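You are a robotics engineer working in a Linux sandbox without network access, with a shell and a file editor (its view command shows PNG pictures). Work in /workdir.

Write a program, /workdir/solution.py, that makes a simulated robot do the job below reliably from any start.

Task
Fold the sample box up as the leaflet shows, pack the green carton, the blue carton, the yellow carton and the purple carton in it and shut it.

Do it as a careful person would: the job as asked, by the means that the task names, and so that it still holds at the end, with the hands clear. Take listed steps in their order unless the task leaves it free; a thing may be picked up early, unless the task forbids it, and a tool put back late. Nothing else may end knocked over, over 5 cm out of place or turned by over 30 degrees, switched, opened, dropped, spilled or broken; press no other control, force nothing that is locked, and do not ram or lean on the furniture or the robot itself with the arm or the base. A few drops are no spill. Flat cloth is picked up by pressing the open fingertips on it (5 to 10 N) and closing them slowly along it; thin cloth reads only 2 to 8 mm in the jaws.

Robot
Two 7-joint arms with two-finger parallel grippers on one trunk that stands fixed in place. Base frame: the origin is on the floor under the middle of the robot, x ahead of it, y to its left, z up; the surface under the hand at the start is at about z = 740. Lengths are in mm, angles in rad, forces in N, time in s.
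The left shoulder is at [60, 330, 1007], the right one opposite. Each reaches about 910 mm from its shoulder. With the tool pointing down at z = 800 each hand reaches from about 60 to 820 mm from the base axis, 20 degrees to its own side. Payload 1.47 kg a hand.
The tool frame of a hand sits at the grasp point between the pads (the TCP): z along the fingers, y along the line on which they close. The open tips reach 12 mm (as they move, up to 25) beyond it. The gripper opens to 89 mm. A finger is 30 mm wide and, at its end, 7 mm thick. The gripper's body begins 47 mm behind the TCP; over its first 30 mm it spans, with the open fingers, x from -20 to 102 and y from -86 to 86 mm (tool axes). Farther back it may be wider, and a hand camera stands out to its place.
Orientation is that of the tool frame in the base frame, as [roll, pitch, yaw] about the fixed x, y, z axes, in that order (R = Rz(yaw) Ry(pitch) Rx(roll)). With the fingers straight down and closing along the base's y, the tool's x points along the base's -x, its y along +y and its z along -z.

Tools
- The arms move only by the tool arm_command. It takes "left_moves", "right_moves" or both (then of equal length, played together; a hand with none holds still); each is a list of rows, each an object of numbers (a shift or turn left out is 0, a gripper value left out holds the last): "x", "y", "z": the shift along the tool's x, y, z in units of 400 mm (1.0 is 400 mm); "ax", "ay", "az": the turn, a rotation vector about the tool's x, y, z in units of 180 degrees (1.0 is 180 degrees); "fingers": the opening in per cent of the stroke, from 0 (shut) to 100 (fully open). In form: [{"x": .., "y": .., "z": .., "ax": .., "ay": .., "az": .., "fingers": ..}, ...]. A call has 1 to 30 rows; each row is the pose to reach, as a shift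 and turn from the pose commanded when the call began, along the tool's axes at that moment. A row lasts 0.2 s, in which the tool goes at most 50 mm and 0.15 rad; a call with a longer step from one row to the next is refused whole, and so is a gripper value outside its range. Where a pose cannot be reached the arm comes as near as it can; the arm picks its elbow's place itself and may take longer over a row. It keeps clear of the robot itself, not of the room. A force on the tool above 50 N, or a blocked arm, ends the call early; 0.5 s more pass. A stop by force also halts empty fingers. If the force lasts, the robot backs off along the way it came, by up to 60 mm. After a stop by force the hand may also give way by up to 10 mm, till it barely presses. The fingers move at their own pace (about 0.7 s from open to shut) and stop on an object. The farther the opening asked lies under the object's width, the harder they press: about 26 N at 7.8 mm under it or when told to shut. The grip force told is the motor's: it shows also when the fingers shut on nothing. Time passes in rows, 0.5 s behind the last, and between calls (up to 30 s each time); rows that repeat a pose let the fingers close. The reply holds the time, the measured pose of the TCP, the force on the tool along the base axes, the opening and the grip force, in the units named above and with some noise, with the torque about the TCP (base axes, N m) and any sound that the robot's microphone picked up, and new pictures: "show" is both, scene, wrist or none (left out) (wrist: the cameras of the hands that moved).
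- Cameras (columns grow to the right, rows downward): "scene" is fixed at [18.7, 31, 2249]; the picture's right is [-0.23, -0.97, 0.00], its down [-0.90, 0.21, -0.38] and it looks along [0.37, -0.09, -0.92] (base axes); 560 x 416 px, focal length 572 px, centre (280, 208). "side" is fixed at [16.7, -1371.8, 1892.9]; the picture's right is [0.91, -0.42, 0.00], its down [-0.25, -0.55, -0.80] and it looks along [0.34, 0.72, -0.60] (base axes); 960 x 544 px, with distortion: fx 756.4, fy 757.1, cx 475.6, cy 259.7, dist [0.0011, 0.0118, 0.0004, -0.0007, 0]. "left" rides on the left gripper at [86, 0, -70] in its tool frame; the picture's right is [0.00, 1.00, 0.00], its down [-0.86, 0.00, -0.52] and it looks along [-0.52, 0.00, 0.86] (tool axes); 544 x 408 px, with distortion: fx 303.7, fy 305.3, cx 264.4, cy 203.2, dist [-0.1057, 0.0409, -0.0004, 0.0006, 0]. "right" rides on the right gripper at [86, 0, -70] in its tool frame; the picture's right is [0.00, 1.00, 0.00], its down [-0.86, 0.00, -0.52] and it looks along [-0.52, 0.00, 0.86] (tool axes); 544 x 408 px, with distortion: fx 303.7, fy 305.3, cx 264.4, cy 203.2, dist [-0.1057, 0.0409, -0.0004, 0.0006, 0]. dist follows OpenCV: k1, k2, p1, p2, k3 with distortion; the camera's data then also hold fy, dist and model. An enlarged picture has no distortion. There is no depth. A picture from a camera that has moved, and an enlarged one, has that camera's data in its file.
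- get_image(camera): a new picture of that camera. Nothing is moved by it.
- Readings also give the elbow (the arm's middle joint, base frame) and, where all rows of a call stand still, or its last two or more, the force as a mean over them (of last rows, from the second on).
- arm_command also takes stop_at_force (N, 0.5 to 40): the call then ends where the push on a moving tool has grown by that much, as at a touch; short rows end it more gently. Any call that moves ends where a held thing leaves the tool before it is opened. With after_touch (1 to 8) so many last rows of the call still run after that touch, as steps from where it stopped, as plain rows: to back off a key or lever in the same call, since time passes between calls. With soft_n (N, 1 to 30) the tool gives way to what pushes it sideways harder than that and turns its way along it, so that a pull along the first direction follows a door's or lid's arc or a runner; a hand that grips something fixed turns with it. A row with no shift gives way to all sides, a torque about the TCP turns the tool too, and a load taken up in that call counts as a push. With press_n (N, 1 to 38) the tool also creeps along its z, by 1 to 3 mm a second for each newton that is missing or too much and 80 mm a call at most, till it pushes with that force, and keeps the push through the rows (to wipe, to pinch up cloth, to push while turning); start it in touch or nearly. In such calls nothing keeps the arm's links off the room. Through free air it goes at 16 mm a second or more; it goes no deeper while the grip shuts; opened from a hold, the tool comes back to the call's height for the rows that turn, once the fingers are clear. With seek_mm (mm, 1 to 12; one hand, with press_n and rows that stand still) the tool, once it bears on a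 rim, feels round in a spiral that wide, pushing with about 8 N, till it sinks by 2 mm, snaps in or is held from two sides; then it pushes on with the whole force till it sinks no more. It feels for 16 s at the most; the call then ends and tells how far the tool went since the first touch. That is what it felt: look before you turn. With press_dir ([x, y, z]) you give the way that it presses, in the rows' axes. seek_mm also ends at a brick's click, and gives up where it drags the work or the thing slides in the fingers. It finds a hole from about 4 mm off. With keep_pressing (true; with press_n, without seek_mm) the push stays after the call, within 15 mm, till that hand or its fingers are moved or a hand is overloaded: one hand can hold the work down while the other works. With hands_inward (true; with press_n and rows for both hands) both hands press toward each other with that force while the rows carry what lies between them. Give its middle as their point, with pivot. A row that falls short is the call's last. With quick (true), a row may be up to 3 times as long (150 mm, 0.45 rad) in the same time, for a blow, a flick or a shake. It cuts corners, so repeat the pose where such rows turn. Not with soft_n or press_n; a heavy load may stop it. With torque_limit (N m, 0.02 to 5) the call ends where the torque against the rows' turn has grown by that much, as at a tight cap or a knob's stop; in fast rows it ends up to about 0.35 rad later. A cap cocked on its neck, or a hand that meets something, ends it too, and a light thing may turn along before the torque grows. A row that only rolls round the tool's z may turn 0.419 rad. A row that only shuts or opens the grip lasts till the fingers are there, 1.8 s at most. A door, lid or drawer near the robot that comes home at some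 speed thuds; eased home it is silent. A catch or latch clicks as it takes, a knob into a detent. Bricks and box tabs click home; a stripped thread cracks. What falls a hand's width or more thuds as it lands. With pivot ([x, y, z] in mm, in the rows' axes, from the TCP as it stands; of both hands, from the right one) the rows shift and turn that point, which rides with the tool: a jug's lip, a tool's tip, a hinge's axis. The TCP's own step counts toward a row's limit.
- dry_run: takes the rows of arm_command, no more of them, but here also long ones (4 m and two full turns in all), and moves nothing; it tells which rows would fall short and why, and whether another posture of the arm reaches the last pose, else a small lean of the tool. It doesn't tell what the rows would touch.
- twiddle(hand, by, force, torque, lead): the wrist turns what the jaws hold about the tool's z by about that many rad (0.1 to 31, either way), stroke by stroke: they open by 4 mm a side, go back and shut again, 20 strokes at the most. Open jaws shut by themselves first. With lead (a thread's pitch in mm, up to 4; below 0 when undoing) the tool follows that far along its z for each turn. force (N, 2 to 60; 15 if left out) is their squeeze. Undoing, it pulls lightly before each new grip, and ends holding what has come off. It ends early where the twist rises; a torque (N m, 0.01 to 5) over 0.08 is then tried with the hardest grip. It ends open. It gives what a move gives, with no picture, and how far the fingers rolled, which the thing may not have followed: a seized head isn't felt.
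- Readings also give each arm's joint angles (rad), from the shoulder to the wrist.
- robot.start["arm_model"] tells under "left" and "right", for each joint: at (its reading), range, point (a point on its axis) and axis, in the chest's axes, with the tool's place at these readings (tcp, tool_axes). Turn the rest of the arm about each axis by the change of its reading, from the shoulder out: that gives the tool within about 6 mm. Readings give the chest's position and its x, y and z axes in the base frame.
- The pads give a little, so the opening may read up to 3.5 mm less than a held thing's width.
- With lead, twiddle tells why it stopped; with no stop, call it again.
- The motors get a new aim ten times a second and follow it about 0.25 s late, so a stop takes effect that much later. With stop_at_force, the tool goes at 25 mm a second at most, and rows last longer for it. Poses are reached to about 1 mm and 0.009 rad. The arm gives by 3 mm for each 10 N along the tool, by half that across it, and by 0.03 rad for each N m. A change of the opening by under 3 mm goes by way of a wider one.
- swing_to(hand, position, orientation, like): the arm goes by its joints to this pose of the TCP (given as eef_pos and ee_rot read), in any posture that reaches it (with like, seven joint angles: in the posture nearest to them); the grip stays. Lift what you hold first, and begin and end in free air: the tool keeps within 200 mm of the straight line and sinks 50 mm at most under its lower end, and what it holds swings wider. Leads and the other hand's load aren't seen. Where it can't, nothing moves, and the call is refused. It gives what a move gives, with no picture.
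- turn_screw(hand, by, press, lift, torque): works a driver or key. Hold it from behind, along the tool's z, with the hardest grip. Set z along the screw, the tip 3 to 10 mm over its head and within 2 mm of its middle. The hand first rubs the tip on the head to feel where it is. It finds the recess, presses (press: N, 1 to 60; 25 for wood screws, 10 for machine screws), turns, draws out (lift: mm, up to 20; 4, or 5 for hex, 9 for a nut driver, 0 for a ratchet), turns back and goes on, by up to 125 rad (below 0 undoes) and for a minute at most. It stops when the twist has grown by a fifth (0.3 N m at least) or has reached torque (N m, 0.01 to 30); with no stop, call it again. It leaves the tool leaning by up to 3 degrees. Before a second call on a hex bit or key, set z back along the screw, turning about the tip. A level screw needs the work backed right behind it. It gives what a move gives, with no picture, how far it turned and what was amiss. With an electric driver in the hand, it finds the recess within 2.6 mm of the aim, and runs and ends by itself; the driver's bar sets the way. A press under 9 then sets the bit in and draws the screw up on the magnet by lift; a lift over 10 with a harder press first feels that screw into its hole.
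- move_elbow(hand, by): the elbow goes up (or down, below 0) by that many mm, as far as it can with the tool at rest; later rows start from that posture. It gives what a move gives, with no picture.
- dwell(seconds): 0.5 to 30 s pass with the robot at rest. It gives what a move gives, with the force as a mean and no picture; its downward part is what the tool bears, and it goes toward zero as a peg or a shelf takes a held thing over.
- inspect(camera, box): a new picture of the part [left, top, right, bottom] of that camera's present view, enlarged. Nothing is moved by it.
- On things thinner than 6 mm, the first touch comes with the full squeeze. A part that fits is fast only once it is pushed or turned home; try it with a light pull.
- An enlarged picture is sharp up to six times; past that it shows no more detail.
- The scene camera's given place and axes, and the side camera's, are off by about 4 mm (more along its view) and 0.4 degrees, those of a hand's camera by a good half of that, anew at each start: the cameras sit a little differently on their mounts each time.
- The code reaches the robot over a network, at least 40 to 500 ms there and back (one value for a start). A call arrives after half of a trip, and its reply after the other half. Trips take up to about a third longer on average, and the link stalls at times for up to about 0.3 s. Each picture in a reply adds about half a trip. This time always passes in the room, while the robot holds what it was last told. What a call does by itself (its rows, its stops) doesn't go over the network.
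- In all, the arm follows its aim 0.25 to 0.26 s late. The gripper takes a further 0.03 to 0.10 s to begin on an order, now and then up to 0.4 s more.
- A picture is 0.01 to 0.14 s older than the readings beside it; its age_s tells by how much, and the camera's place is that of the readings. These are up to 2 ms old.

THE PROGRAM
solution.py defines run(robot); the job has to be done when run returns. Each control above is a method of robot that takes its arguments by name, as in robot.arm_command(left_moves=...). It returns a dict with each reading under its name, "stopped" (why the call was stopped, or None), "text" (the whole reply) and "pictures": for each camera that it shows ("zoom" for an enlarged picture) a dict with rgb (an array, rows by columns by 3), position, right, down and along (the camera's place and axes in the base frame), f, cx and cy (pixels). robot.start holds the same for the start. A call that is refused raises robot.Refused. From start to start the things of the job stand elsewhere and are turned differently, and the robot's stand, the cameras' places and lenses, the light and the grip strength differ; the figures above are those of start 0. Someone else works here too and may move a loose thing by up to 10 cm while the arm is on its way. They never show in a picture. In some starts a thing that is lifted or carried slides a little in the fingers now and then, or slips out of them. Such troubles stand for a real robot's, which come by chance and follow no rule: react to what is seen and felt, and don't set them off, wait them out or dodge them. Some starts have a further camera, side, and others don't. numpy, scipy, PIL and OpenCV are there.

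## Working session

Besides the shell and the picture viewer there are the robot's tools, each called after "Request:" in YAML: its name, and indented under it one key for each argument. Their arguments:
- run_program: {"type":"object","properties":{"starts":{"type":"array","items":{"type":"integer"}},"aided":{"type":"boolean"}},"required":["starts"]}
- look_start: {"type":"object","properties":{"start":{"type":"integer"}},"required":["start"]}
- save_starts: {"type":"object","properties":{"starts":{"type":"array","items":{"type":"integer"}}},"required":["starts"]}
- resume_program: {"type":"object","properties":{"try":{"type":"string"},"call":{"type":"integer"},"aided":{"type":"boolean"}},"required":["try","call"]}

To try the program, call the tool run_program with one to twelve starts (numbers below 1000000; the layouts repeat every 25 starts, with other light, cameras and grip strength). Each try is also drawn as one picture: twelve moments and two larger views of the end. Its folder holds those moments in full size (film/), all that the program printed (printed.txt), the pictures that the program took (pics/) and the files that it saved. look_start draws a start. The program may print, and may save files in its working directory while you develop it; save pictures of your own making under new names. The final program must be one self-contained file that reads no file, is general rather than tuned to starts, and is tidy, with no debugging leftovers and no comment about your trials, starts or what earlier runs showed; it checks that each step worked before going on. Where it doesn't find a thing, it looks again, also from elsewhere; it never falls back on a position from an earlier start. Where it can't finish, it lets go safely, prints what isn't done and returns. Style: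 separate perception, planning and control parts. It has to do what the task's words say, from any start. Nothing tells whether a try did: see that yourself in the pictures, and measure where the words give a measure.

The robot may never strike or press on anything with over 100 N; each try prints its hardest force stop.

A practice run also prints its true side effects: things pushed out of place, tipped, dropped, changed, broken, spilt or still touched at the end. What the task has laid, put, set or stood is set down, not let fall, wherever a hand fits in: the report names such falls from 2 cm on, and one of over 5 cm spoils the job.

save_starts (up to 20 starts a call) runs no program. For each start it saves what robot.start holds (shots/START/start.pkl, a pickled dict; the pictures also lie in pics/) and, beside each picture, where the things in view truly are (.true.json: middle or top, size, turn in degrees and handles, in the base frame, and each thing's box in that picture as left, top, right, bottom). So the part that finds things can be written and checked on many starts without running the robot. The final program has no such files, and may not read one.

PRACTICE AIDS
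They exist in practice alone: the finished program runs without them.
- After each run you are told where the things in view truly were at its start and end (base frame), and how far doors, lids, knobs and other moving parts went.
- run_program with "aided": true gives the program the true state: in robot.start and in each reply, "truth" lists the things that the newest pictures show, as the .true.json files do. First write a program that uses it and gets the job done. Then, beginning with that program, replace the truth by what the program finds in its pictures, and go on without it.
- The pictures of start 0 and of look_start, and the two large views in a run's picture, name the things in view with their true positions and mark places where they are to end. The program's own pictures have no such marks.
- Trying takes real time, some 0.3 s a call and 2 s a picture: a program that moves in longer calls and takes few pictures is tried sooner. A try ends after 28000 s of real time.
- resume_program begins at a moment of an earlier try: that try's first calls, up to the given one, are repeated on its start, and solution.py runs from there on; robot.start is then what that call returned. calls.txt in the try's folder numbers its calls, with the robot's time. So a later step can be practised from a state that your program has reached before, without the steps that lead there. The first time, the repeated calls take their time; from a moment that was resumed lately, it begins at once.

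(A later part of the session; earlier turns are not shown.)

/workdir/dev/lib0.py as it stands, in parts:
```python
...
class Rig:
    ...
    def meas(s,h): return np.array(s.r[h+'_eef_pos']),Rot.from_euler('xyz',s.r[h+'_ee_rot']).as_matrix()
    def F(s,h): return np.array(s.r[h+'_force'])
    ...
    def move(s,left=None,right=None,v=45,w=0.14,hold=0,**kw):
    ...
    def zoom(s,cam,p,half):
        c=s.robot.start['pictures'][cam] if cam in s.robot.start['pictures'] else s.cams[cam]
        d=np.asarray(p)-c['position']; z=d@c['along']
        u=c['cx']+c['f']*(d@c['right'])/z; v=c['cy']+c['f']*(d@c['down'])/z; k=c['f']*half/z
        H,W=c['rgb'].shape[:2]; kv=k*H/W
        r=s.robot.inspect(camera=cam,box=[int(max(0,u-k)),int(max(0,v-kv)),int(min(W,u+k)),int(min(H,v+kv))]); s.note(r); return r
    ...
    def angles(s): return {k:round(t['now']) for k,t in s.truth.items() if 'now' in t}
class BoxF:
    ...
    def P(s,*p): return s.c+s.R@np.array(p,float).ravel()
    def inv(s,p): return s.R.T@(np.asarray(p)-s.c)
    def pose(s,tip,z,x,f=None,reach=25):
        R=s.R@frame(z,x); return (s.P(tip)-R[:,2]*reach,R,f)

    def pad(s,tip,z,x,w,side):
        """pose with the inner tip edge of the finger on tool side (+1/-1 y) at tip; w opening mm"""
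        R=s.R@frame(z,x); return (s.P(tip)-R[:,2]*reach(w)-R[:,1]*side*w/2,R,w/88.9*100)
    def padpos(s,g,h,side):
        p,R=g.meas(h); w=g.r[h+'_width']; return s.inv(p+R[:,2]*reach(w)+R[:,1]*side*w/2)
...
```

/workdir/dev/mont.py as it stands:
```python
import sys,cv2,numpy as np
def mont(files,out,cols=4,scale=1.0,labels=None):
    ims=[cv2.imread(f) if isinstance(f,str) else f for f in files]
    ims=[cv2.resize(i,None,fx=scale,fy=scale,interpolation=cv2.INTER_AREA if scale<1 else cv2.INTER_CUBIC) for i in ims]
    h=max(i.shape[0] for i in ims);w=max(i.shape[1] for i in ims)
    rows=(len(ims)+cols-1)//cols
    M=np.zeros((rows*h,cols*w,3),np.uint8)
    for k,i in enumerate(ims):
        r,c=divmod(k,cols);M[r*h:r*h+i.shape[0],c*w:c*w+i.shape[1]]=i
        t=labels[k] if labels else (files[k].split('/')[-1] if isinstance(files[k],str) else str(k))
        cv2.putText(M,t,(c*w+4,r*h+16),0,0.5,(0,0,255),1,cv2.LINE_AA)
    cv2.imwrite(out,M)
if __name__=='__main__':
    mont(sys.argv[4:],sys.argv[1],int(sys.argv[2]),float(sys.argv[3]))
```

Request:
run_program:
  starts: [11]
  aided: true

```text
start 11: the program ran to its end; ended at 51 s after 21 calls; force stops 0; side effects: sb box is still touched; picture: runs/006_start11/film.png
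truly, at the start (base frame, mm): sample box middle [469.0, 33.0, 741.0], turned -87.0 degrees; green carton middle [609.0, 268.0, 750.0], turned 91.0 degrees; sample box inside top [471.0, 33.0, 743.0], turned -87.0 degrees; blue carton middle [501.0, 304.0, 750.0], turned -3.0 degrees; yellow carton middle [682.0, -224.0, 750.0], turned -24.0 degrees; purple carton middle [582.0, -298.0, 750.0], turned -108.0 degrees; sample box left side middle [463.0, 157.0, 741.0], turned to 0.0 degrees (shut 90.0, open 0.0); sample box left front ear middle [387.0, 153.0, 741.0], turned to 0.0 degrees (shut 90.0, open 0.0); sample box left back ear middle [539.0, 160.0, 741.0], turned to 0.0 degrees (shut 90.0, open 0.0); sample box front wall middle [392.0, 29.0, 741.0], turned to -0.0 degrees (shut 90.0, open 0.0); sample box wall top middle [372.0, 28.0, 741.0], turned to -0.0 degrees (shut 90.0, open 0.0); red plug middle [390.0, -506.0, 746.0], turned 177.0 degrees; sample box inner wall middle [351.0, 27.0, 741.0], turned to 0.0 degrees (shut 90.0, open 0.0); blue plug middle [501.0, -494.0, 746.0], turned 177.0 degrees; yellow plug middle [538.0, -506.0, 746.0], turned 177.0 degrees; black plug middle [464.0, -482.0, 746.0], turned 177.0 degrees
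truly, at the end (base frame, mm): sample box middle [471.0, 33.0, 741.0], turned -87.0 degrees; green carton middle [609.0, 268.0, 750.0], turned 91.0 degrees; sample box inside top [472.0, 34.0, 743.0], turned -87.0 degrees; blue carton middle [501.0, 304.0, 750.0], turned -3.0 degrees; yellow carton middle [682.0, -224.0, 750.0], turned -24.0 degrees; purple carton middle [582.0, -298.0, 750.0], turned -108.0 degrees; sample box left side middle [465.0, 158.0, 742.0], turned to 0.4 degrees (shut 90.0, open 0.0); sample box right side middle [476.0, -91.0, 742.0], turned to 0.3 degrees (shut 90.0, open 0.0); sample box left front ear middle [388.0, 154.0, 742.0], turned to 0.0 degrees (shut 90.0, open 0.0); sample box left back ear middle [541.0, 161.0, 742.0], turned to 0.0 degrees (shut 90.0, open 0.0); sample box front wall middle [394.0, 30.0, 742.0], turned to 0.0 degrees (shut 90.0, open 0.0); sample box back wall middle [547.0, 37.0, 741.0], turned to 0.1 degrees (shut 90.0, open 0.0); sample box right front ear middle [399.0, -94.0, 742.0], turned to -0.0 degrees (shut 90.0, open 0.0); sample box right back ear middle [552.0, -87.0, 742.0], turned to 0.0 degrees (shut 90.0, open 0.0); sample box wall top middle [373.0, 29.0, 742.0], turned to -0.0 degrees (shut 90.0, open 0.0); sample box inner wall middle [353.0, 28.0, 742.0], turned to -0.0 degrees (shut 90.0, open 0.0)
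truly, parts that move: sample box left side turns from 90 (shut) to 0 (open) degrees: 0 at the start, 0 to 0.4 on the way, 0.4 at the end; sample box left front ear turns from 90 (shut) to 0 (open) degrees: 0 at the start, 0 to 0 on the way, 0 at the end; sample box left back ear turns from 90 (shut) to 0 (open) degrees: 0 at the start, 0 to 0 on the way, 0 at the end; sample box front wall turns from 90 (shut) to 0 (open) degrees: -0 at the start, -0 to -0 on the way, 0 at the end; sample box wall top turns from 90 (shut) to 0 (open) degrees: -0 at the start, -0 to -0 on the way, -0 at the end; sample box inner wall turns from 90 (shut) to 0 (open) degrees: 0 at the start, 0 to 0 on the way, -0 at the end; sample box right side turns from 90 (shut) to 0 (open) degrees: 0 at the start, 0 to 6.2 on the way, 0.3 at the end; sample box right back ear turns from 90 (shut) to 0 (open) degrees: 0 at the start, 0 to 0 on the way, 0 at the end
press [-76.4   0.7  26.5] [-1.9 -0.3  9.9] [149.8   0.1   0.6] [ 0.9 -0.3  0.3]
edge [141.7  -0.1   0.7] [ 3.4 -0.1  2.3] [ 1.1 -2.4 10.7] 61.0
5 [141.1  -0.1   2.3] [ 4.2  1.  -1.8] 3
10 [140.9  -0.3   4.1] [ 3.9  0.9 -2. ] 5
15 [140.1   0.3   6.1] [ 2.9  0.7 -2.2] 6
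20 [135.9  -0.1   9.3] [-0.3 -0.3  0.2] 0
30 [134.   -0.5  13.7] [-0.3  0.  -1. ] 0
45 [128.2   0.6  19.5] [-0.7  0.1  0.2] 0
60 [121.    0.2  25.2] [ 1.1 -0.6 -0.5] 0
75 [111.7   0.1  27.8] [ 0.1 -0.1  0. ] 0
90 [103.2  -0.7  29.2] [ 0.1 -0.   0.6] 0
{'left side': 0, 'right side': 0, 'left front ear': 0, 'left back ear': 0, 'front wall': 0, 'back wall': 0, 'right front ear': 0, 'right back ear': 0, 'wall top': 0, 'inner wall': 0} {'name': 'sample box', 'centre': [471.0, 34.0, 741.0], 'size': [213.0, 118.0, 3.0], 'yaw': -87.0, 'tilt': 0, 'foot_top_z': [740.0, 743.0]}
{'left side': 0, 'right side': 0, 'left front ear': 0, 'left back ear': 0, 'front wall': 0, 'back wall': 0, 'right front ear': 0, 'right back ear': 0, 'wall top': 0, 'inner wall': 0}
```

```bash
cd /workdir; cat > dev/e1.py <<'E'
def run(robot):
    g=Rig(robot); B=BoxF(g.truth['sample box'])
    D=(0,0,-1); C=(0,-1,0); w=50
    al=np.radians(6); Z=(-np.sin(al),0,-np.cos(al))
    sd=-1; ZL=(0.6,0,-1)
    g.move(left=B.pose((-10,0,120),ZL,C,0),right=B.pad((150,0,120),Z,C,w,sd))
    g.move(left=B.pose((-10,0,10),ZL,C,0),right=B.pad((150,0,8),Z,C,w,sd),hold=2)
    g.move(left=B.pose((-8,0,-2),ZL,C,0),right=B.pad((150,0,0),Z,C,w,sd),v=2,hold=3)
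    print('press',B.inv(g.meas('left')[0]),g.F('left'),B.padpos(g,'right',sd),g.F('right'))
    g.move(right=B.pad((135,0,0),Z,C,w,sd),v=1,hold=3)
    print('edge',B.padpos(g,'right',sd),B.R.T@g.F('right'),B.R.T@g.F('left'),g.r['right_width'])
    L=35.5
    for (x,z) in ((135,2),(135,4),(135,6),(134,9),(132,12),(127,17),(120,21),(108,24)):
        g.move(right=B.pad((x,0,z),Z,C,w,sd),v=2,hold=3)
        if z in(4,9,17,24): g.zoom('side',B.P(130,0,20),110)
        print((x,z),B.padpos(g,'right',sd),B.R.T@g.F('right'),g.r['right_width'],g.angles().get('right side'))
    g.move(right=B.pad((140,0,28),Z,C,w,sd))
    g.zoom('side',B.P(130,0,20),110); print(g.angles(),g.truth['sample box'])
    robot.dwell(seconds=20)
    g.zoom('side',B.P(130,0,20),110); print(g.angles())
E
cat dev/lib0.py dev/e1.py > solution.py
```

```text
(no output)
```

Request:
run_program:
  starts: [11]
  aided: true

```text
start 11: the program ran to its end; ended at 51 s after 20 calls; force stops 0; side effects: sb box is still touched; picture: runs/007_start11/film.png
truly, at the start (base frame, mm): sample box middle [469.0, 33.0, 741.0], turned -87.0 degrees; green carton middle [609.0, 268.0, 750.0], turned 91.0 degrees; sample box inside top [471.0, 33.0, 743.0], turned -87.0 degrees; blue carton middle [501.0, 304.0, 750.0], turned -3.0 degrees; yellow carton middle [682.0, -224.0, 750.0], turned -24.0 degrees; purple carton middle [582.0, -298.0, 750.0], turned -108.0 degrees; sample box left side middle [463.0, 157.0, 741.0], turned to 0.0 degrees (shut 90.0, open 0.0); sample box left front ear middle [387.0, 153.0, 741.0], turned to 0.0 degrees (shut 90.0, open 0.0); sample box left back ear middle [539.0, 160.0, 741.0], turned to 0.0 degrees (shut 90.0, open 0.0); sample box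 front wall middle [392.0, 29.0, 741.0], turned to -0.0 degrees (shut 90.0, open 0.0); sample box wall top middle [372.0, 28.0, 741.0], turned to -0.0 degrees (shut 90.0, open 0.0); red plug middle [390.0, -506.0, 746.0], turned 177.0 degrees; sample box inner wall middle [351.0, 27.0, 741.0], turned to 0.0 degrees (shut 90.0, open 0.0); blue plug middle [501.0, -494.0, 746.0], turned 177.0 degrees; yellow plug middle [538.0, -506.0, 746.0], turned 177.0 degrees; black plug middle [464.0, -482.0, 746.0], turned 177.0 degrees
truly, at the end (base frame, mm): sample box middle [471.0, 33.0, 741.0], turned -87.0 degrees; green carton middle [609.0, 268.0, 750.0], turned 91.0 degrees; sample box inside top [472.0, 33.0, 743.0], turned -87.0 degrees; blue carton middle [501.0, 304.0, 750.0], turned -3.0 degrees; yellow carton middle [682.0, -224.0, 750.0], turned -24.0 degrees; purple carton middle [582.0, -298.0, 750.0], turned -108.0 degrees; sample box right side middle [476.0, -91.0, 741.0], turned to 0.0 degrees (shut 90.0, open 0.0); sample box front wall middle [394.0, 29.0, 741.0], turned to 0.0 degrees (shut 90.0, open 0.0); sample box back wall middle [547.0, 36.0, 741.0], turned to 0.0 degrees (shut 90.0, open 0.0); sample box right back ear middle [552.0, -88.0, 742.0], turned to 0.0 degrees (shut 90.0, open 0.0); sample box right front ear middle [399.0, -94.0, 742.0], turned to 0.0 degrees (shut 90.0, open 0.0); sample box wall top middle [373.0, 28.0, 742.0], turned to -0.0 degrees (shut 90.0, open 0.0); sample box left side middle [465.0, 157.0, 741.0], turned to 0.0 degrees (shut 90.0, open 0.0); sample box inner wall middle [353.0, 28.0, 742.0], turned to -0.0 degrees (shut 90.0, open 0.0); sample box left back ear middle [541.0, 160.0, 742.0], turned to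 0.0 degrees (shut 90.0, open 0.0); sample box left front ear middle [388.0, 153.0, 742.0], turned to 0.0 degrees (shut 90.0, open 0.0)
truly, parts that move: sample box left side turns from 90 (shut) to 0 (open) degrees: 0 at the start, 0 to 0 on the way, 0 at the end; sample box left front ear turns from 90 (shut) to 0 (open) degrees: 0 at the start, 0 to 0 on the way, 0 at the end; sample box left back ear turns from 90 (shut) to 0 (open) degrees: 0 at the start, 0 to 0 on the way, 0 at the end; sample box front wall turns from 90 (shut) to 0 (open) degrees: -0 at the start, -0 to -0 on the way, 0 at the end; sample box wall top turns from 90 (shut) to 0 (open) degrees: -0 at the start, -0 to -0 on the way, -0 at the end; sample box inner wall turns from 90 (shut) to 0 (open) degrees: 0 at the start, 0 to 0 on the way, -0 at the end; sample box right side turns from 90 (shut) to 0 (open) degrees: 0 at the start, 0 to 12.1 on the way, 0 at the end; sample box back wall turns from 90 (shut) to 0 (open) degrees: -0 at the start, -0 to -0 on the way, 0 at the end
press [-20.9   0.4  24.7] [-3.1  3.1 13.1] [149.8   0.4   0.6] [1.5 0.1 0.6]
edge [141.6   0.3   0.7] [7.8 0.7 1.2] [-2.4 -3.2 13.8] 51.4
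(135, 2) [141.2   0.5   1.9] [ 8.7  1.1 -1.4] 51.4 2
(135, 4) [141.2   0.5   3.8] [ 7.1  0.5 -1.4] 51.4 5
(135, 6) [140.7   0.7   5. ] [ 7.9  1.  -1.8] 51.4 7
(134, 9) [140.1   0.4   8. ] [ 7.3  1.6 -2.6] 51.4 12
(132, 12) [131.5  -0.2  11.6] [ 0.7 -0.3 -0.9] 49.8 0
(127, 17) [126.5   0.5  17. ] [-0.1 -0.2  0.7] 49.8 0
(120, 21) [119.1   0.1  21.8] [ 0.5  0.5 -1.1] 49.8 0
(108, 24) [107.2   0.4  24.1] [ 0.1  0.1 -0.1] 49.8 0
{'right side': 0, 'front wall': 0, 'back wall': 0, 'right back ear': 0, 'right front ear': 0, 'wall top': 0, 'left side': 0, 'inner wall': 0, 'left back ear': 0, 'left front ear': 0} {'name': 'sample box', 'centre': [470.0, 33.0, 741.0], 'size': [213.0, 118.0, 3.0], 'yaw': -87.0, 'tilt': 0, 'foot_top_z': [740.0, 743.0]}
{'right side': 0, 'front wall': 0, 'back wall': 0, 'right back ear': 0, 'right front ear': 0, 'wall top': 0, 'left side': 0, 'inner wall': 0, 'left back ear': 0, 'left front ear': 0}
```

```bash
cd /workdir; cat > dev/e1.py <<'E'
def run(robot):
    g=Rig(robot); B=BoxF(g.truth['sample box'])
    D=(0,0,-1); C=(0,-1,0); w=50
    al=np.radians(6); Z=(-np.sin(al),0,-np.cos(al))
    sd=-1; ZL=(0.45,0,-1)
    g.move(left=B.pose((-25,0,120),ZL,C,0),right=B.pad((150,0,120),Z,C,w,sd))
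    g.move(left=B.pose((-25,0,10),ZL,C,0),right=B.pad((150,0,8),Z,C,w,sd),hold=2)
    g.move(left=B.pose((-23,0,-6),ZL,C,0),right=B.pad((150,0,-0.5),Z,C,w,sd),v=2,hold=3)
    print('press',B.inv(g.meas('left')[0]),g.F('left'),B.padpos(g,'right',sd),g.F('right'))
    g.move(right=B.pad((130,0,-0.5),Z,C,w,sd),v=2,hold=3)
    print('edge',B.padpos(g,'right',sd),B.R.T@g.F('right'),B.R.T@g.F('left'),g.r['right_width'])
    L=35.5
    for a in (6,12,18,24,32,40,50,60):
        t=np.radians(a)
        g.move(right=B.pad((130-L*(1-np.cos(t)),0,L*np.sin(t)-3*np.sin(t)**2),Z,C,w,sd),v=2,hold=3)
        if a in(12,24,40,60): g.zoom('side',B.P(130,0,20),110)
        p=B.padpos(g,'right',sd); F=B.R.T@g.F('right')
        print(a,p,F,g.r['right_width'],g.angles().get('right side'),'M',round(F[0]*(p[2]-1.5)-F[2]*(p[0]-106.5)))
    g.move(right=B.pad((150,0,28),Z,C,w,sd))
    g.zoom('side',B.P(130,0,20),110); print(g.angles(),g.truth['sample box'])
    robot.dwell(seconds=20)
    g.zoom('side',B.P(130,0,20),110); print(g.angles())
E
cat dev/lib0.py dev/e1.py > solution.py
```

```text
(no output)
```

Request:
run_program:
  starts: [11]
  aided: true

```text
start 11: the program ran to its end; ended at 49 s after 20 calls; force stops 0; side effects: sb box is still touched; picture: runs/008_start11/film.png
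truly, at the start (base frame, mm): sample box middle [469.0, 33.0, 741.0], turned -87.0 degrees; green carton middle [609.0, 268.0, 750.0], turned 91.0 degrees; sample box inside top [471.0, 33.0, 743.0], turned -87.0 degrees; blue carton middle [501.0, 304.0, 750.0], turned -3.0 degrees; yellow carton middle [682.0, -224.0, 750.0], turned -24.0 degrees; purple carton middle [582.0, -298.0, 750.0], turned -108.0 degrees; sample box left side middle [463.0, 157.0, 741.0], turned to 0.0 degrees (shut 90.0, open 0.0); sample box left front ear middle [387.0, 153.0, 741.0], turned to 0.0 degrees (shut 90.0, open 0.0); sample box left back ear middle [539.0, 160.0, 741.0], turned to 0.0 degrees (shut 90.0, open 0.0); sample box front wall middle [392.0, 29.0, 741.0], turned to -0.0 degrees (shut 90.0, open 0.0); sample box wall top middle [372.0, 28.0, 741.0], turned to -0.0 degrees (shut 90.0, open 0.0); red plug middle [390.0, -506.0, 746.0], turned 177.0 degrees; sample box inner wall middle [351.0, 27.0, 741.0], turned to 0.0 degrees (shut 90.0, open 0.0); blue plug middle [501.0, -494.0, 746.0], turned 177.0 degrees; yellow plug middle [538.0, -506.0, 746.0], turned 177.0 degrees; black plug middle [464.0, -482.0, 746.0], turned 177.0 degrees
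truly, at the end (base frame, mm): sample box middle [472.0, 33.0, 741.0], turned -88.0 degrees; green carton middle [609.0, 268.0, 750.0], turned 91.0 degrees; sample box inside top [474.0, 33.0, 743.0], turned -88.0 degrees; blue carton middle [501.0, 304.0, 750.0], turned -3.0 degrees; yellow carton middle [682.0, -224.0, 750.0], turned -24.0 degrees; purple carton middle [582.0, -298.0, 750.0], turned -108.0 degrees; sample box right side middle [478.0, -89.0, 751.0], turned to 31.7 degrees (shut 90.0, open 0.0); sample box right front ear middle [401.0, -92.0, 751.0], turned to 0.1 degrees (shut 90.0, open 0.0); sample box front wall middle [396.0, 29.0, 742.0], turned to 0.0 degrees (shut 90.0, open 0.0); sample box back wall middle [549.0, 36.0, 741.0], turned to 0.1 degrees (shut 90.0, open 0.0); sample box right back ear middle [554.0, -85.0, 751.0], turned to 0.2 degrees (shut 90.0, open 0.0); sample box left side middle [467.0, 157.0, 742.0], turned to 0.2 degrees (shut 90.0, open 0.0); sample box wall top middle [375.0, 29.0, 742.0], turned to -0.0 degrees (shut 90.0, open 0.0); sample box left back ear middle [543.0, 160.0, 742.0], turned to 0.2 degrees (shut 90.0, open 0.0); sample box left front ear middle [390.0, 153.0, 742.0], turned to 0.0 degrees (shut 90.0, open 0.0); sample box inner wall middle [355.0, 28.0, 742.0], turned to -0.0 degrees (shut 90.0, open 0.0)
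truly, parts that move: sample box left side turns from 90 (shut) to 0 (open) degrees: 0 at the start, 0 to 0.2 on the way, 0.2 at the end; sample box left front ear turns from 90 (shut) to 0 (open) degrees: 0 at the start, 0 to 0 on the way, 0 at the end; sample box left back ear turns from 90 (shut) to 0 (open) degrees: 0 at the start, 0 to 0.2 on the way, 0.2 at the end; sample box front wall turns from 90 (shut) to 0 (open) degrees: -0 at the start, -0 to -0 on the way, 0 at the end; sample box wall top turns from 90 (shut) to 0 (open) degrees: -0 at the start, -0 to -0 on the way, -0 at the end; sample box inner wall turns from 90 (shut) to 0 (open) degrees: 0 at the start, 0 to 0 on the way, -0 at the end; sample box right side turns from 90 (shut) to 0 (open) degrees: 0 at the start, 0 to 66.1 on the way, 31.7 at the end; sample box right back ear turns from 90 (shut) to 0 (open) degrees: 0 at the start, 0 to 0.2 on the way, 0.2 at the end
press [-32.5   1.7  25.6] [-4.1  2.7 17.6] [150.3  -0.1   0.8] [0.  0.  2.8]
edge [141.7   0.4   0.7] [12.3  0.1  5. ] [-5.6 -3.5 18.1] 52.1
6 [141.1   0.2   3. ] [12.3  1.  -1.5] 52.0 4 M 71
12 [140.3   0.4   6.1] [12.4  0.4 -0.7] 52.6 9 M 81
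18 [139.5   0.7   9.1] [13.2  0.9 -0.5] 52.6 14 M 117
24 [138.1   0.6  12.8] [12.8  0.2 -0.4] 52.6 20 M 158
32 [135.3   0.6  18.1] [13.  -0.4  2.3] 52.6 30 M 150
40 [132.3   0.8  22.4] [12.5 -1.7  3.6] 52.6 39 M 169
50 [126.3   1.1  28.4] [11.2 -1.9  7.9] 52.6 53 M 145
60 [119.3   1.   32.6] [ 8.6 -3.1 10.3] 52.0 66 M 134
{'right side': 32, 'right front ear': 0, 'front wall': 0, 'back wall': 0, 'right back ear': 0, 'left side': 0, 'wall top': 0, 'left back ear': 0, 'left front ear': 0, 'inner wall': 0} {'name': 'sample box', 'centre': [472.0, 34.0, 741.0], 'size': [213.0, 118.0, 3.0], 'yaw': -87.0, 'tilt': 0, 'foot_top_z': [740.0, 743.0]}
{'right side': 32, 'right front ear': 0, 'front wall': 0, 'back wall': 0, 'right back ear': 0, 'left side': 0, 'wall top': 0, 'left back ear': 0, 'left front ear': 0, 'inner wall': 0}
```

```bash
cd /workdir
cat > dev/e1.py <<'E'
def run(robot):
    for u in (225,305):
        for v in (125,190,255):
            robot.inspect(camera='scene',box=[u,v,u+100,v+74])
E
cat dev/lib0.py dev/e1.py > solution.py
```

```text
(no output)
```

Request:
run_program:
  starts: [5]

```text
start 5: the program ran to its end; ended at 1 s after 6 calls; force stops 0; side effects: none; picture: runs/009_start5/film.png
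truly, at the start (base frame, mm): sample box middle [640.0, 69.0, 742.0], turned 125.0 degrees; green carton middle [774.0, 256.0, 750.0], turned -131.0 degrees; sample box inside top [639.0, 68.0, 743.0], turned 125.0 degrees; blue carton middle [490.0, 219.0, 750.0], turned -8.0 degrees; yellow carton middle [615.0, -331.0, 750.0], turned 86.0 degrees; purple carton middle [719.0, -234.0, 750.0], turned 11.0 degrees; sample box right back ear middle [507.0, 128.0, 742.0], turned to 0.0 degrees (shut 90.0, open 0.0); sample box right lid wing middle [451.0, 78.0, 742.0], turned to 0.0 degrees (shut 90.0, open 0.0); sample box right side middle [569.0, 171.0, 742.0], turned to -0.0 degrees (shut 90.0, open 0.0); red plug middle [490.0, -506.0, 746.0], turned 177.0 degrees; white plug middle [453.0, -494.0, 746.0], turned 177.0 degrees; sample box lid middle [518.0, -15.0, 742.0], turned to 0.0 degrees (shut 90.0, open 0.0); sample box back wall middle [577.0, 25.0, 742.0], turned to -0.0 degrees (shut 90.0, open 0.0); green plug middle [527.0, -482.0, 746.0], turned 177.0 degrees; sample box right front ear middle [633.0, 215.0, 742.0], turned to -0.0 degrees (shut 90.0, open 0.0); sample box lid flap middle [463.0, -54.0, 742.0], turned to -0.0 degrees (shut 90.0, open 0.0)
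truly, at the end (base frame, mm): sample box middle [640.0, 69.0, 742.0], turned 125.0 degrees; green carton middle [774.0, 256.0, 750.0], turned -131.0 degrees; sample box inside top [639.0, 68.0, 743.0], turned 125.0 degrees; blue carton middle [490.0, 219.0, 750.0], turned -8.0 degrees; yellow carton middle [615.0, -331.0, 750.0], turned 86.0 degrees; purple carton middle [719.0, -234.0, 750.0], turned 11.0 degrees; sample box right back ear middle [507.0, 128.0, 742.0], turned to 0.0 degrees (shut 90.0, open 0.0); sample box right lid wing middle [451.0, 78.0, 742.0], turned to 0.0 degrees (shut 90.0, open 0.0); sample box right side middle [569.0, 171.0, 742.0], turned to -0.0 degrees (shut 90.0, open 0.0); red plug middle [490.0, -506.0, 746.0], turned 177.0 degrees; white plug middle [453.0, -494.0, 746.0], turned 177.0 degrees; sample box lid middle [518.0, -15.0, 742.0], turned to 0.0 degrees (shut 90.0, open 0.0); sample box back wall middle [577.0, 25.0, 742.0], turned to -0.0 degrees (shut 90.0, open 0.0); green plug middle [527.0, -482.0, 746.0], turned 177.0 degrees; sample box right front ear middle [633.0, 215.0, 742.0], turned to -0.0 degrees (shut 90.0, open 0.0); sample box lid flap middle [463.0, -54.0, 742.0], turned to -0.0 degrees (shut 90.0, open 0.0)
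truly, parts that move: sample box right back ear turns from 90 (shut) to 0 (open) degrees: 0 at the start, 0 to 0 on the way, 0 at the end; sample box right lid wing turns from 90 (shut) to 0 (open) degrees: 0 at the start, 0 to 0 on the way, 0 at the end; sample box right side turns from 90 (shut) to 0 (open) degrees: -0 at the start, -0 to -0 on the way, -0 at the end; sample box lid turns from 90 (shut) to 0 (open) degrees: 0 at the start, 0 to 0 on the way, 0 at the end; sample box back wall turns from 90 (shut) to 0 (open) degrees: -0 at the start, -0 to -0 on the way, -0 at the end; sample box right front ear turns from 90 (shut) to 0 (open) degrees: -0 at the start, -0 to -0 on the way, -0 at the end; sample box lid flap turns from 90 (shut) to 0 (open) degrees: -0 at the start, -0 to -0 on the way, -0 at the end
```

```bash
cd /workdir; cat > dev/util.py <<'E'
import json,cv2,numpy as np,glob
def load(f):
    c=json.load(open(f.replace('.png','.json'))); c={k:(np.array(v) if isinstance(v,list) else v) for k,v in c.items()}
    c['rgb']=cv2.imread(f)[:,:,::-1].copy(); return c
def proj(c,P):
    d=np.asarray(P,float)-c['position']; z=d@c['along']; x=d@c['right']/z; y=d@c['down']/z
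    if 'dist' in c:
        k1,k2,p1,p2,k3=c['dist']; r2=x*x+y*y; s=1+k1*r2+k2*r2**2+k3*r2**3
        x,y=x*s+2*p1*x*y+p2*(r2+2*x*x),y*s+p1*(r2+2*y*y)+2*p2*x*y
    return np.stack([c['cx']+c['f']*x,c['cy']+c.get('fy',c['f'])*y],-1)
E
python3 - <<'E'
import sys;sys.path.insert(0,'dev')
from util import *
S=4
xs=np.arange(-160,160,1/S); ys=np.arange(250,-160,-1/S)
X,Y=np.meshgrid(xs,ys); a=np.radians(125)
P=np.stack([640+X*np.cos(a)-Y*np.sin(a),69+X*np.sin(a)+Y*np.cos(a),743+0*X],-1)
out=np.zeros(X.shape+(3,),np.uint8)
for f in sorted(glob.glob('runs/009_start5/pics/*zoom.png')):
    c=load(f); uv=proj(c,P).astype('f4')-0.5
    im=cv2.remap(c['rgb'],uv[...,0],uv[...,1],cv2.INTER_CUBIC)
    m=(uv[...,0]>2)&(uv[...,1]>2)&(uv[...,0]<c['rgb'].shape[1]-3)&(uv[...,1]<c['rgb'].shape[0]-3)
    out[m]=im[m]
cv2.imwrite('dev/ortho5.png',out[:,:,::-1])
g=out.astype(int); m=((g[...,0]-g[...,2])>20).astype('u1')
m=cv2.morphologyEx(m,cv2.MORPH_OPEN,np.ones((3,3)))
cs,h=cv2.findContours(m,cv2.RETR_CCOMP,cv2.CHAIN_APPROX_NONE)
for c in cs:
    if cv2.contourArea(c)>500:
        p=cv2.approxPolyDP(c,2.5,True)[:,0]; print([(round(float(xs[u]),1),round(float(ys[v]),1)) for u,v in p])
E
```

```text
[(-81.8, 231.0), (-94.0, 205.2), (-98.5, 205.2), (-99.8, 204.0), (-100.2, 197.5), (-125.8, 187.2), (-126.0, 132.2), (-121.0, 122.0), (-115.5, 113.5), (-109.5, 107.0), (-104.2, 103.8), (-101.0, 103.2), (-100.0, 102.0), (-100.0, 98.2), (-103.8, 97.0), (-103.8, 62.2), (-105.5, 58.8), (-107.5, 59.8), (-107.5, 100.2), (-126.8, 100.2), (-137.0, 80.0), (-137.0, 59.8), (-138.8, 58.8), (-139.5, -53.8), (-137.5, -54.8), (-137.8, -78.2), (-127.5, -98.2), (-108.5, -98.2), (-108.0, -54.5), (-106.5, -54.0), (-104.8, -57.0), (-106.2, -64.0), (-106.2, -92.2), (-102.0, -93.2), (-98.8, -131.8), (-74.8, -132.0), (-72.2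, -135.0), (-42.0, -135.0), (-39.2, -132.0), (42.5, -132.5), (45.2, -135.5), (75.5, -135.8), (78.0, -132.8), (102.0, -132.8), (105.2, -94.8), (106.2, -93.8), (109.8, -93.2), (110.0, -64.0), (108.5, -59.0), (109.2, -56.0), (110.2, -55.2), (112.0, -56.0), (111.8, -99.0), (131.2, -99.5), (141.2, -80.0), (141.5, -56.0), (143.5, -54.2), (144.0, 57.0), (142.0, 58.5), (142.2, 78.8), (132.2, 98.8), (113.0, 99.0), (112.8, 59.5), (112.0, 57.8), (110.5, 57.5), (109.0, 60.8), (109.2, 95.8), (106.2, 96.2), (105.5, 98.2), (106.2, 102.0), (110.2, 102.8), (113.2, 104.5), (121.0, 112.0), (132.0, 131.0), (132.2, 164.8), (127.5, 188.0), (106.5, 197.0), (106.5, 202.8), (104.8, 204.2), (100.8, 204.2), (99.8, 205.2), (88.8, 230.0)]
[(42.2, -49.5), (43.8, -48.8), (78.0, -49.0), (79.2, -49.5), (79.2, -53.5), (42.8, -53.8)]
[(-75.5, -49.2), (-74.8, -48.2), (-38.8, -48.5), (-38.2, -52.5), (-38.8, -53.2), (-74.5, -53.2), (-75.5, -52.0)]
```

View /workdir/dev/ortho5.png

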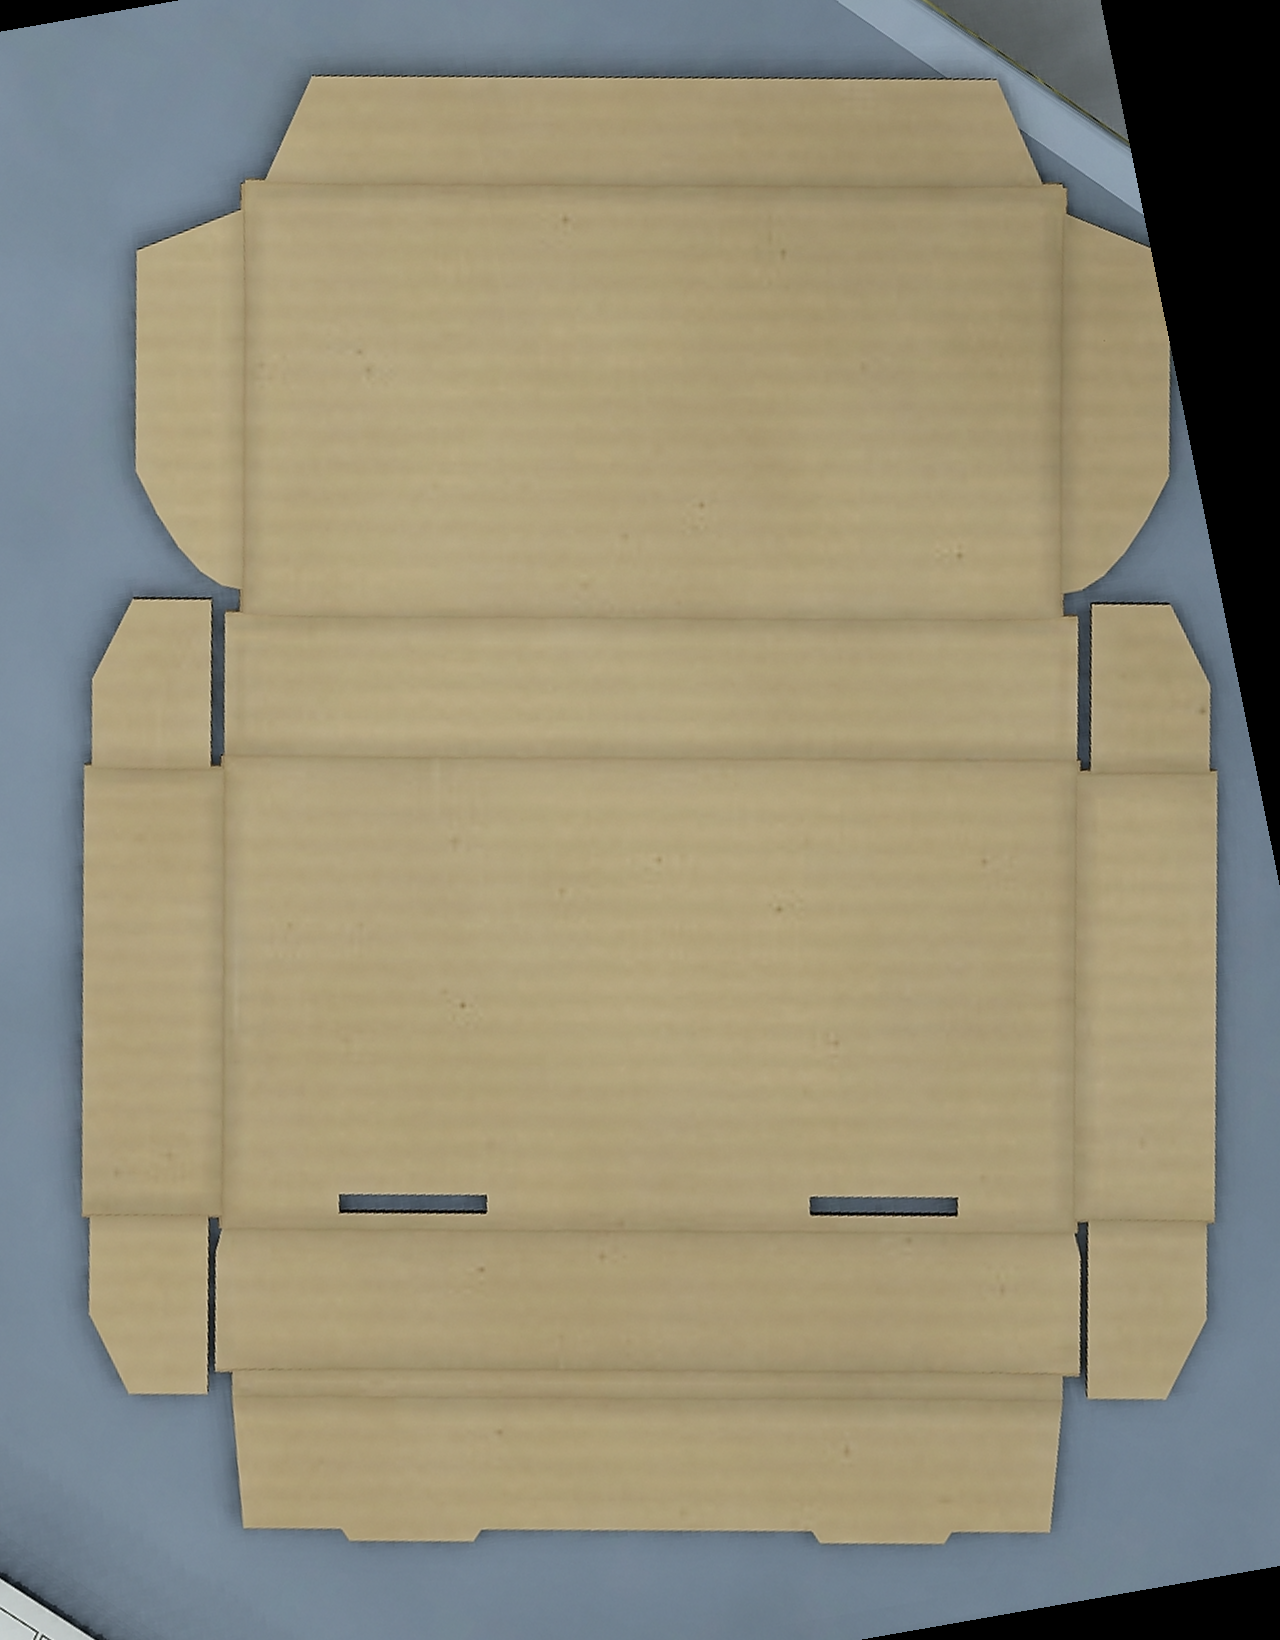

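```bash
cd /workdir
grep -h -o '{"name": "box leaflet[^}]*}' shots/*/pics/*.true.json; python3 - <<'E'
import sys;sys.path.insert(0,'dev')
from util import *
from mont import mont
S=0.3
ys=np.arange(620,-620,-1/S); xs=np.arange(1100,150,-1/S)
Y,X=np.meshgrid(ys,xs); P=np.stack([X,Y,740+0*X],-1)
ims=[]
for i in range(25):
    c=load(f'shots/{i}/pics/000_scene.png'); uv=proj(c,P).astype('f4')-0.5
    im=cv2.remap(c['rgb'],uv[...,0],uv[...,1],cv2.INTER_LINEAR)[:,:,::-1].copy()
    for x in range(200,1100,100):
        v=int((1100-x)*S); u=int(620*S); cv2.line(im,(u-4,v),(u+4,v),(0,0,255) if x==500 else (0,255,255),1)
    ims.append(im)
mont(ims,'dev/m1.png',5,1)
E
```

```text
{"name": "box leaflet", "centre": [749.0, -64.0, 873.0], "size": [420.0, 193.0, 265.0], "yaw": -87.0, "tilt": 0, "foot_top_z": [740.0, 1005.0], "box": [-16, 241, 211, 420]}
{"name": "box leaflet", "centre": [749.0, -64.0, 873.0], "size": [420.0, 193.0, 265.0], "yaw": -87.0, "tilt": 0, "foot_top_z": [740.0, 1005.0], "box": [197, 178, 546, 419]}
{"name": "box leaflet", "centre": [749.0, -64.0, 873.0], "size": [420.0, 193.0, 265.0], "yaw": -87.0, "tilt": 0, "foot_top_z": [740.0, 1005.0], "box": [357, 0, 560, 252]}
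{"name": "box leaflet", "centre": [749.0, -64.0, 873.0], "size": [420.0, 193.0, 265.0], "yaw": -87.0, "tilt": 0, "foot_top_z": [740.0, 1005.0], "box": [244, -27, 465, 247]}
```

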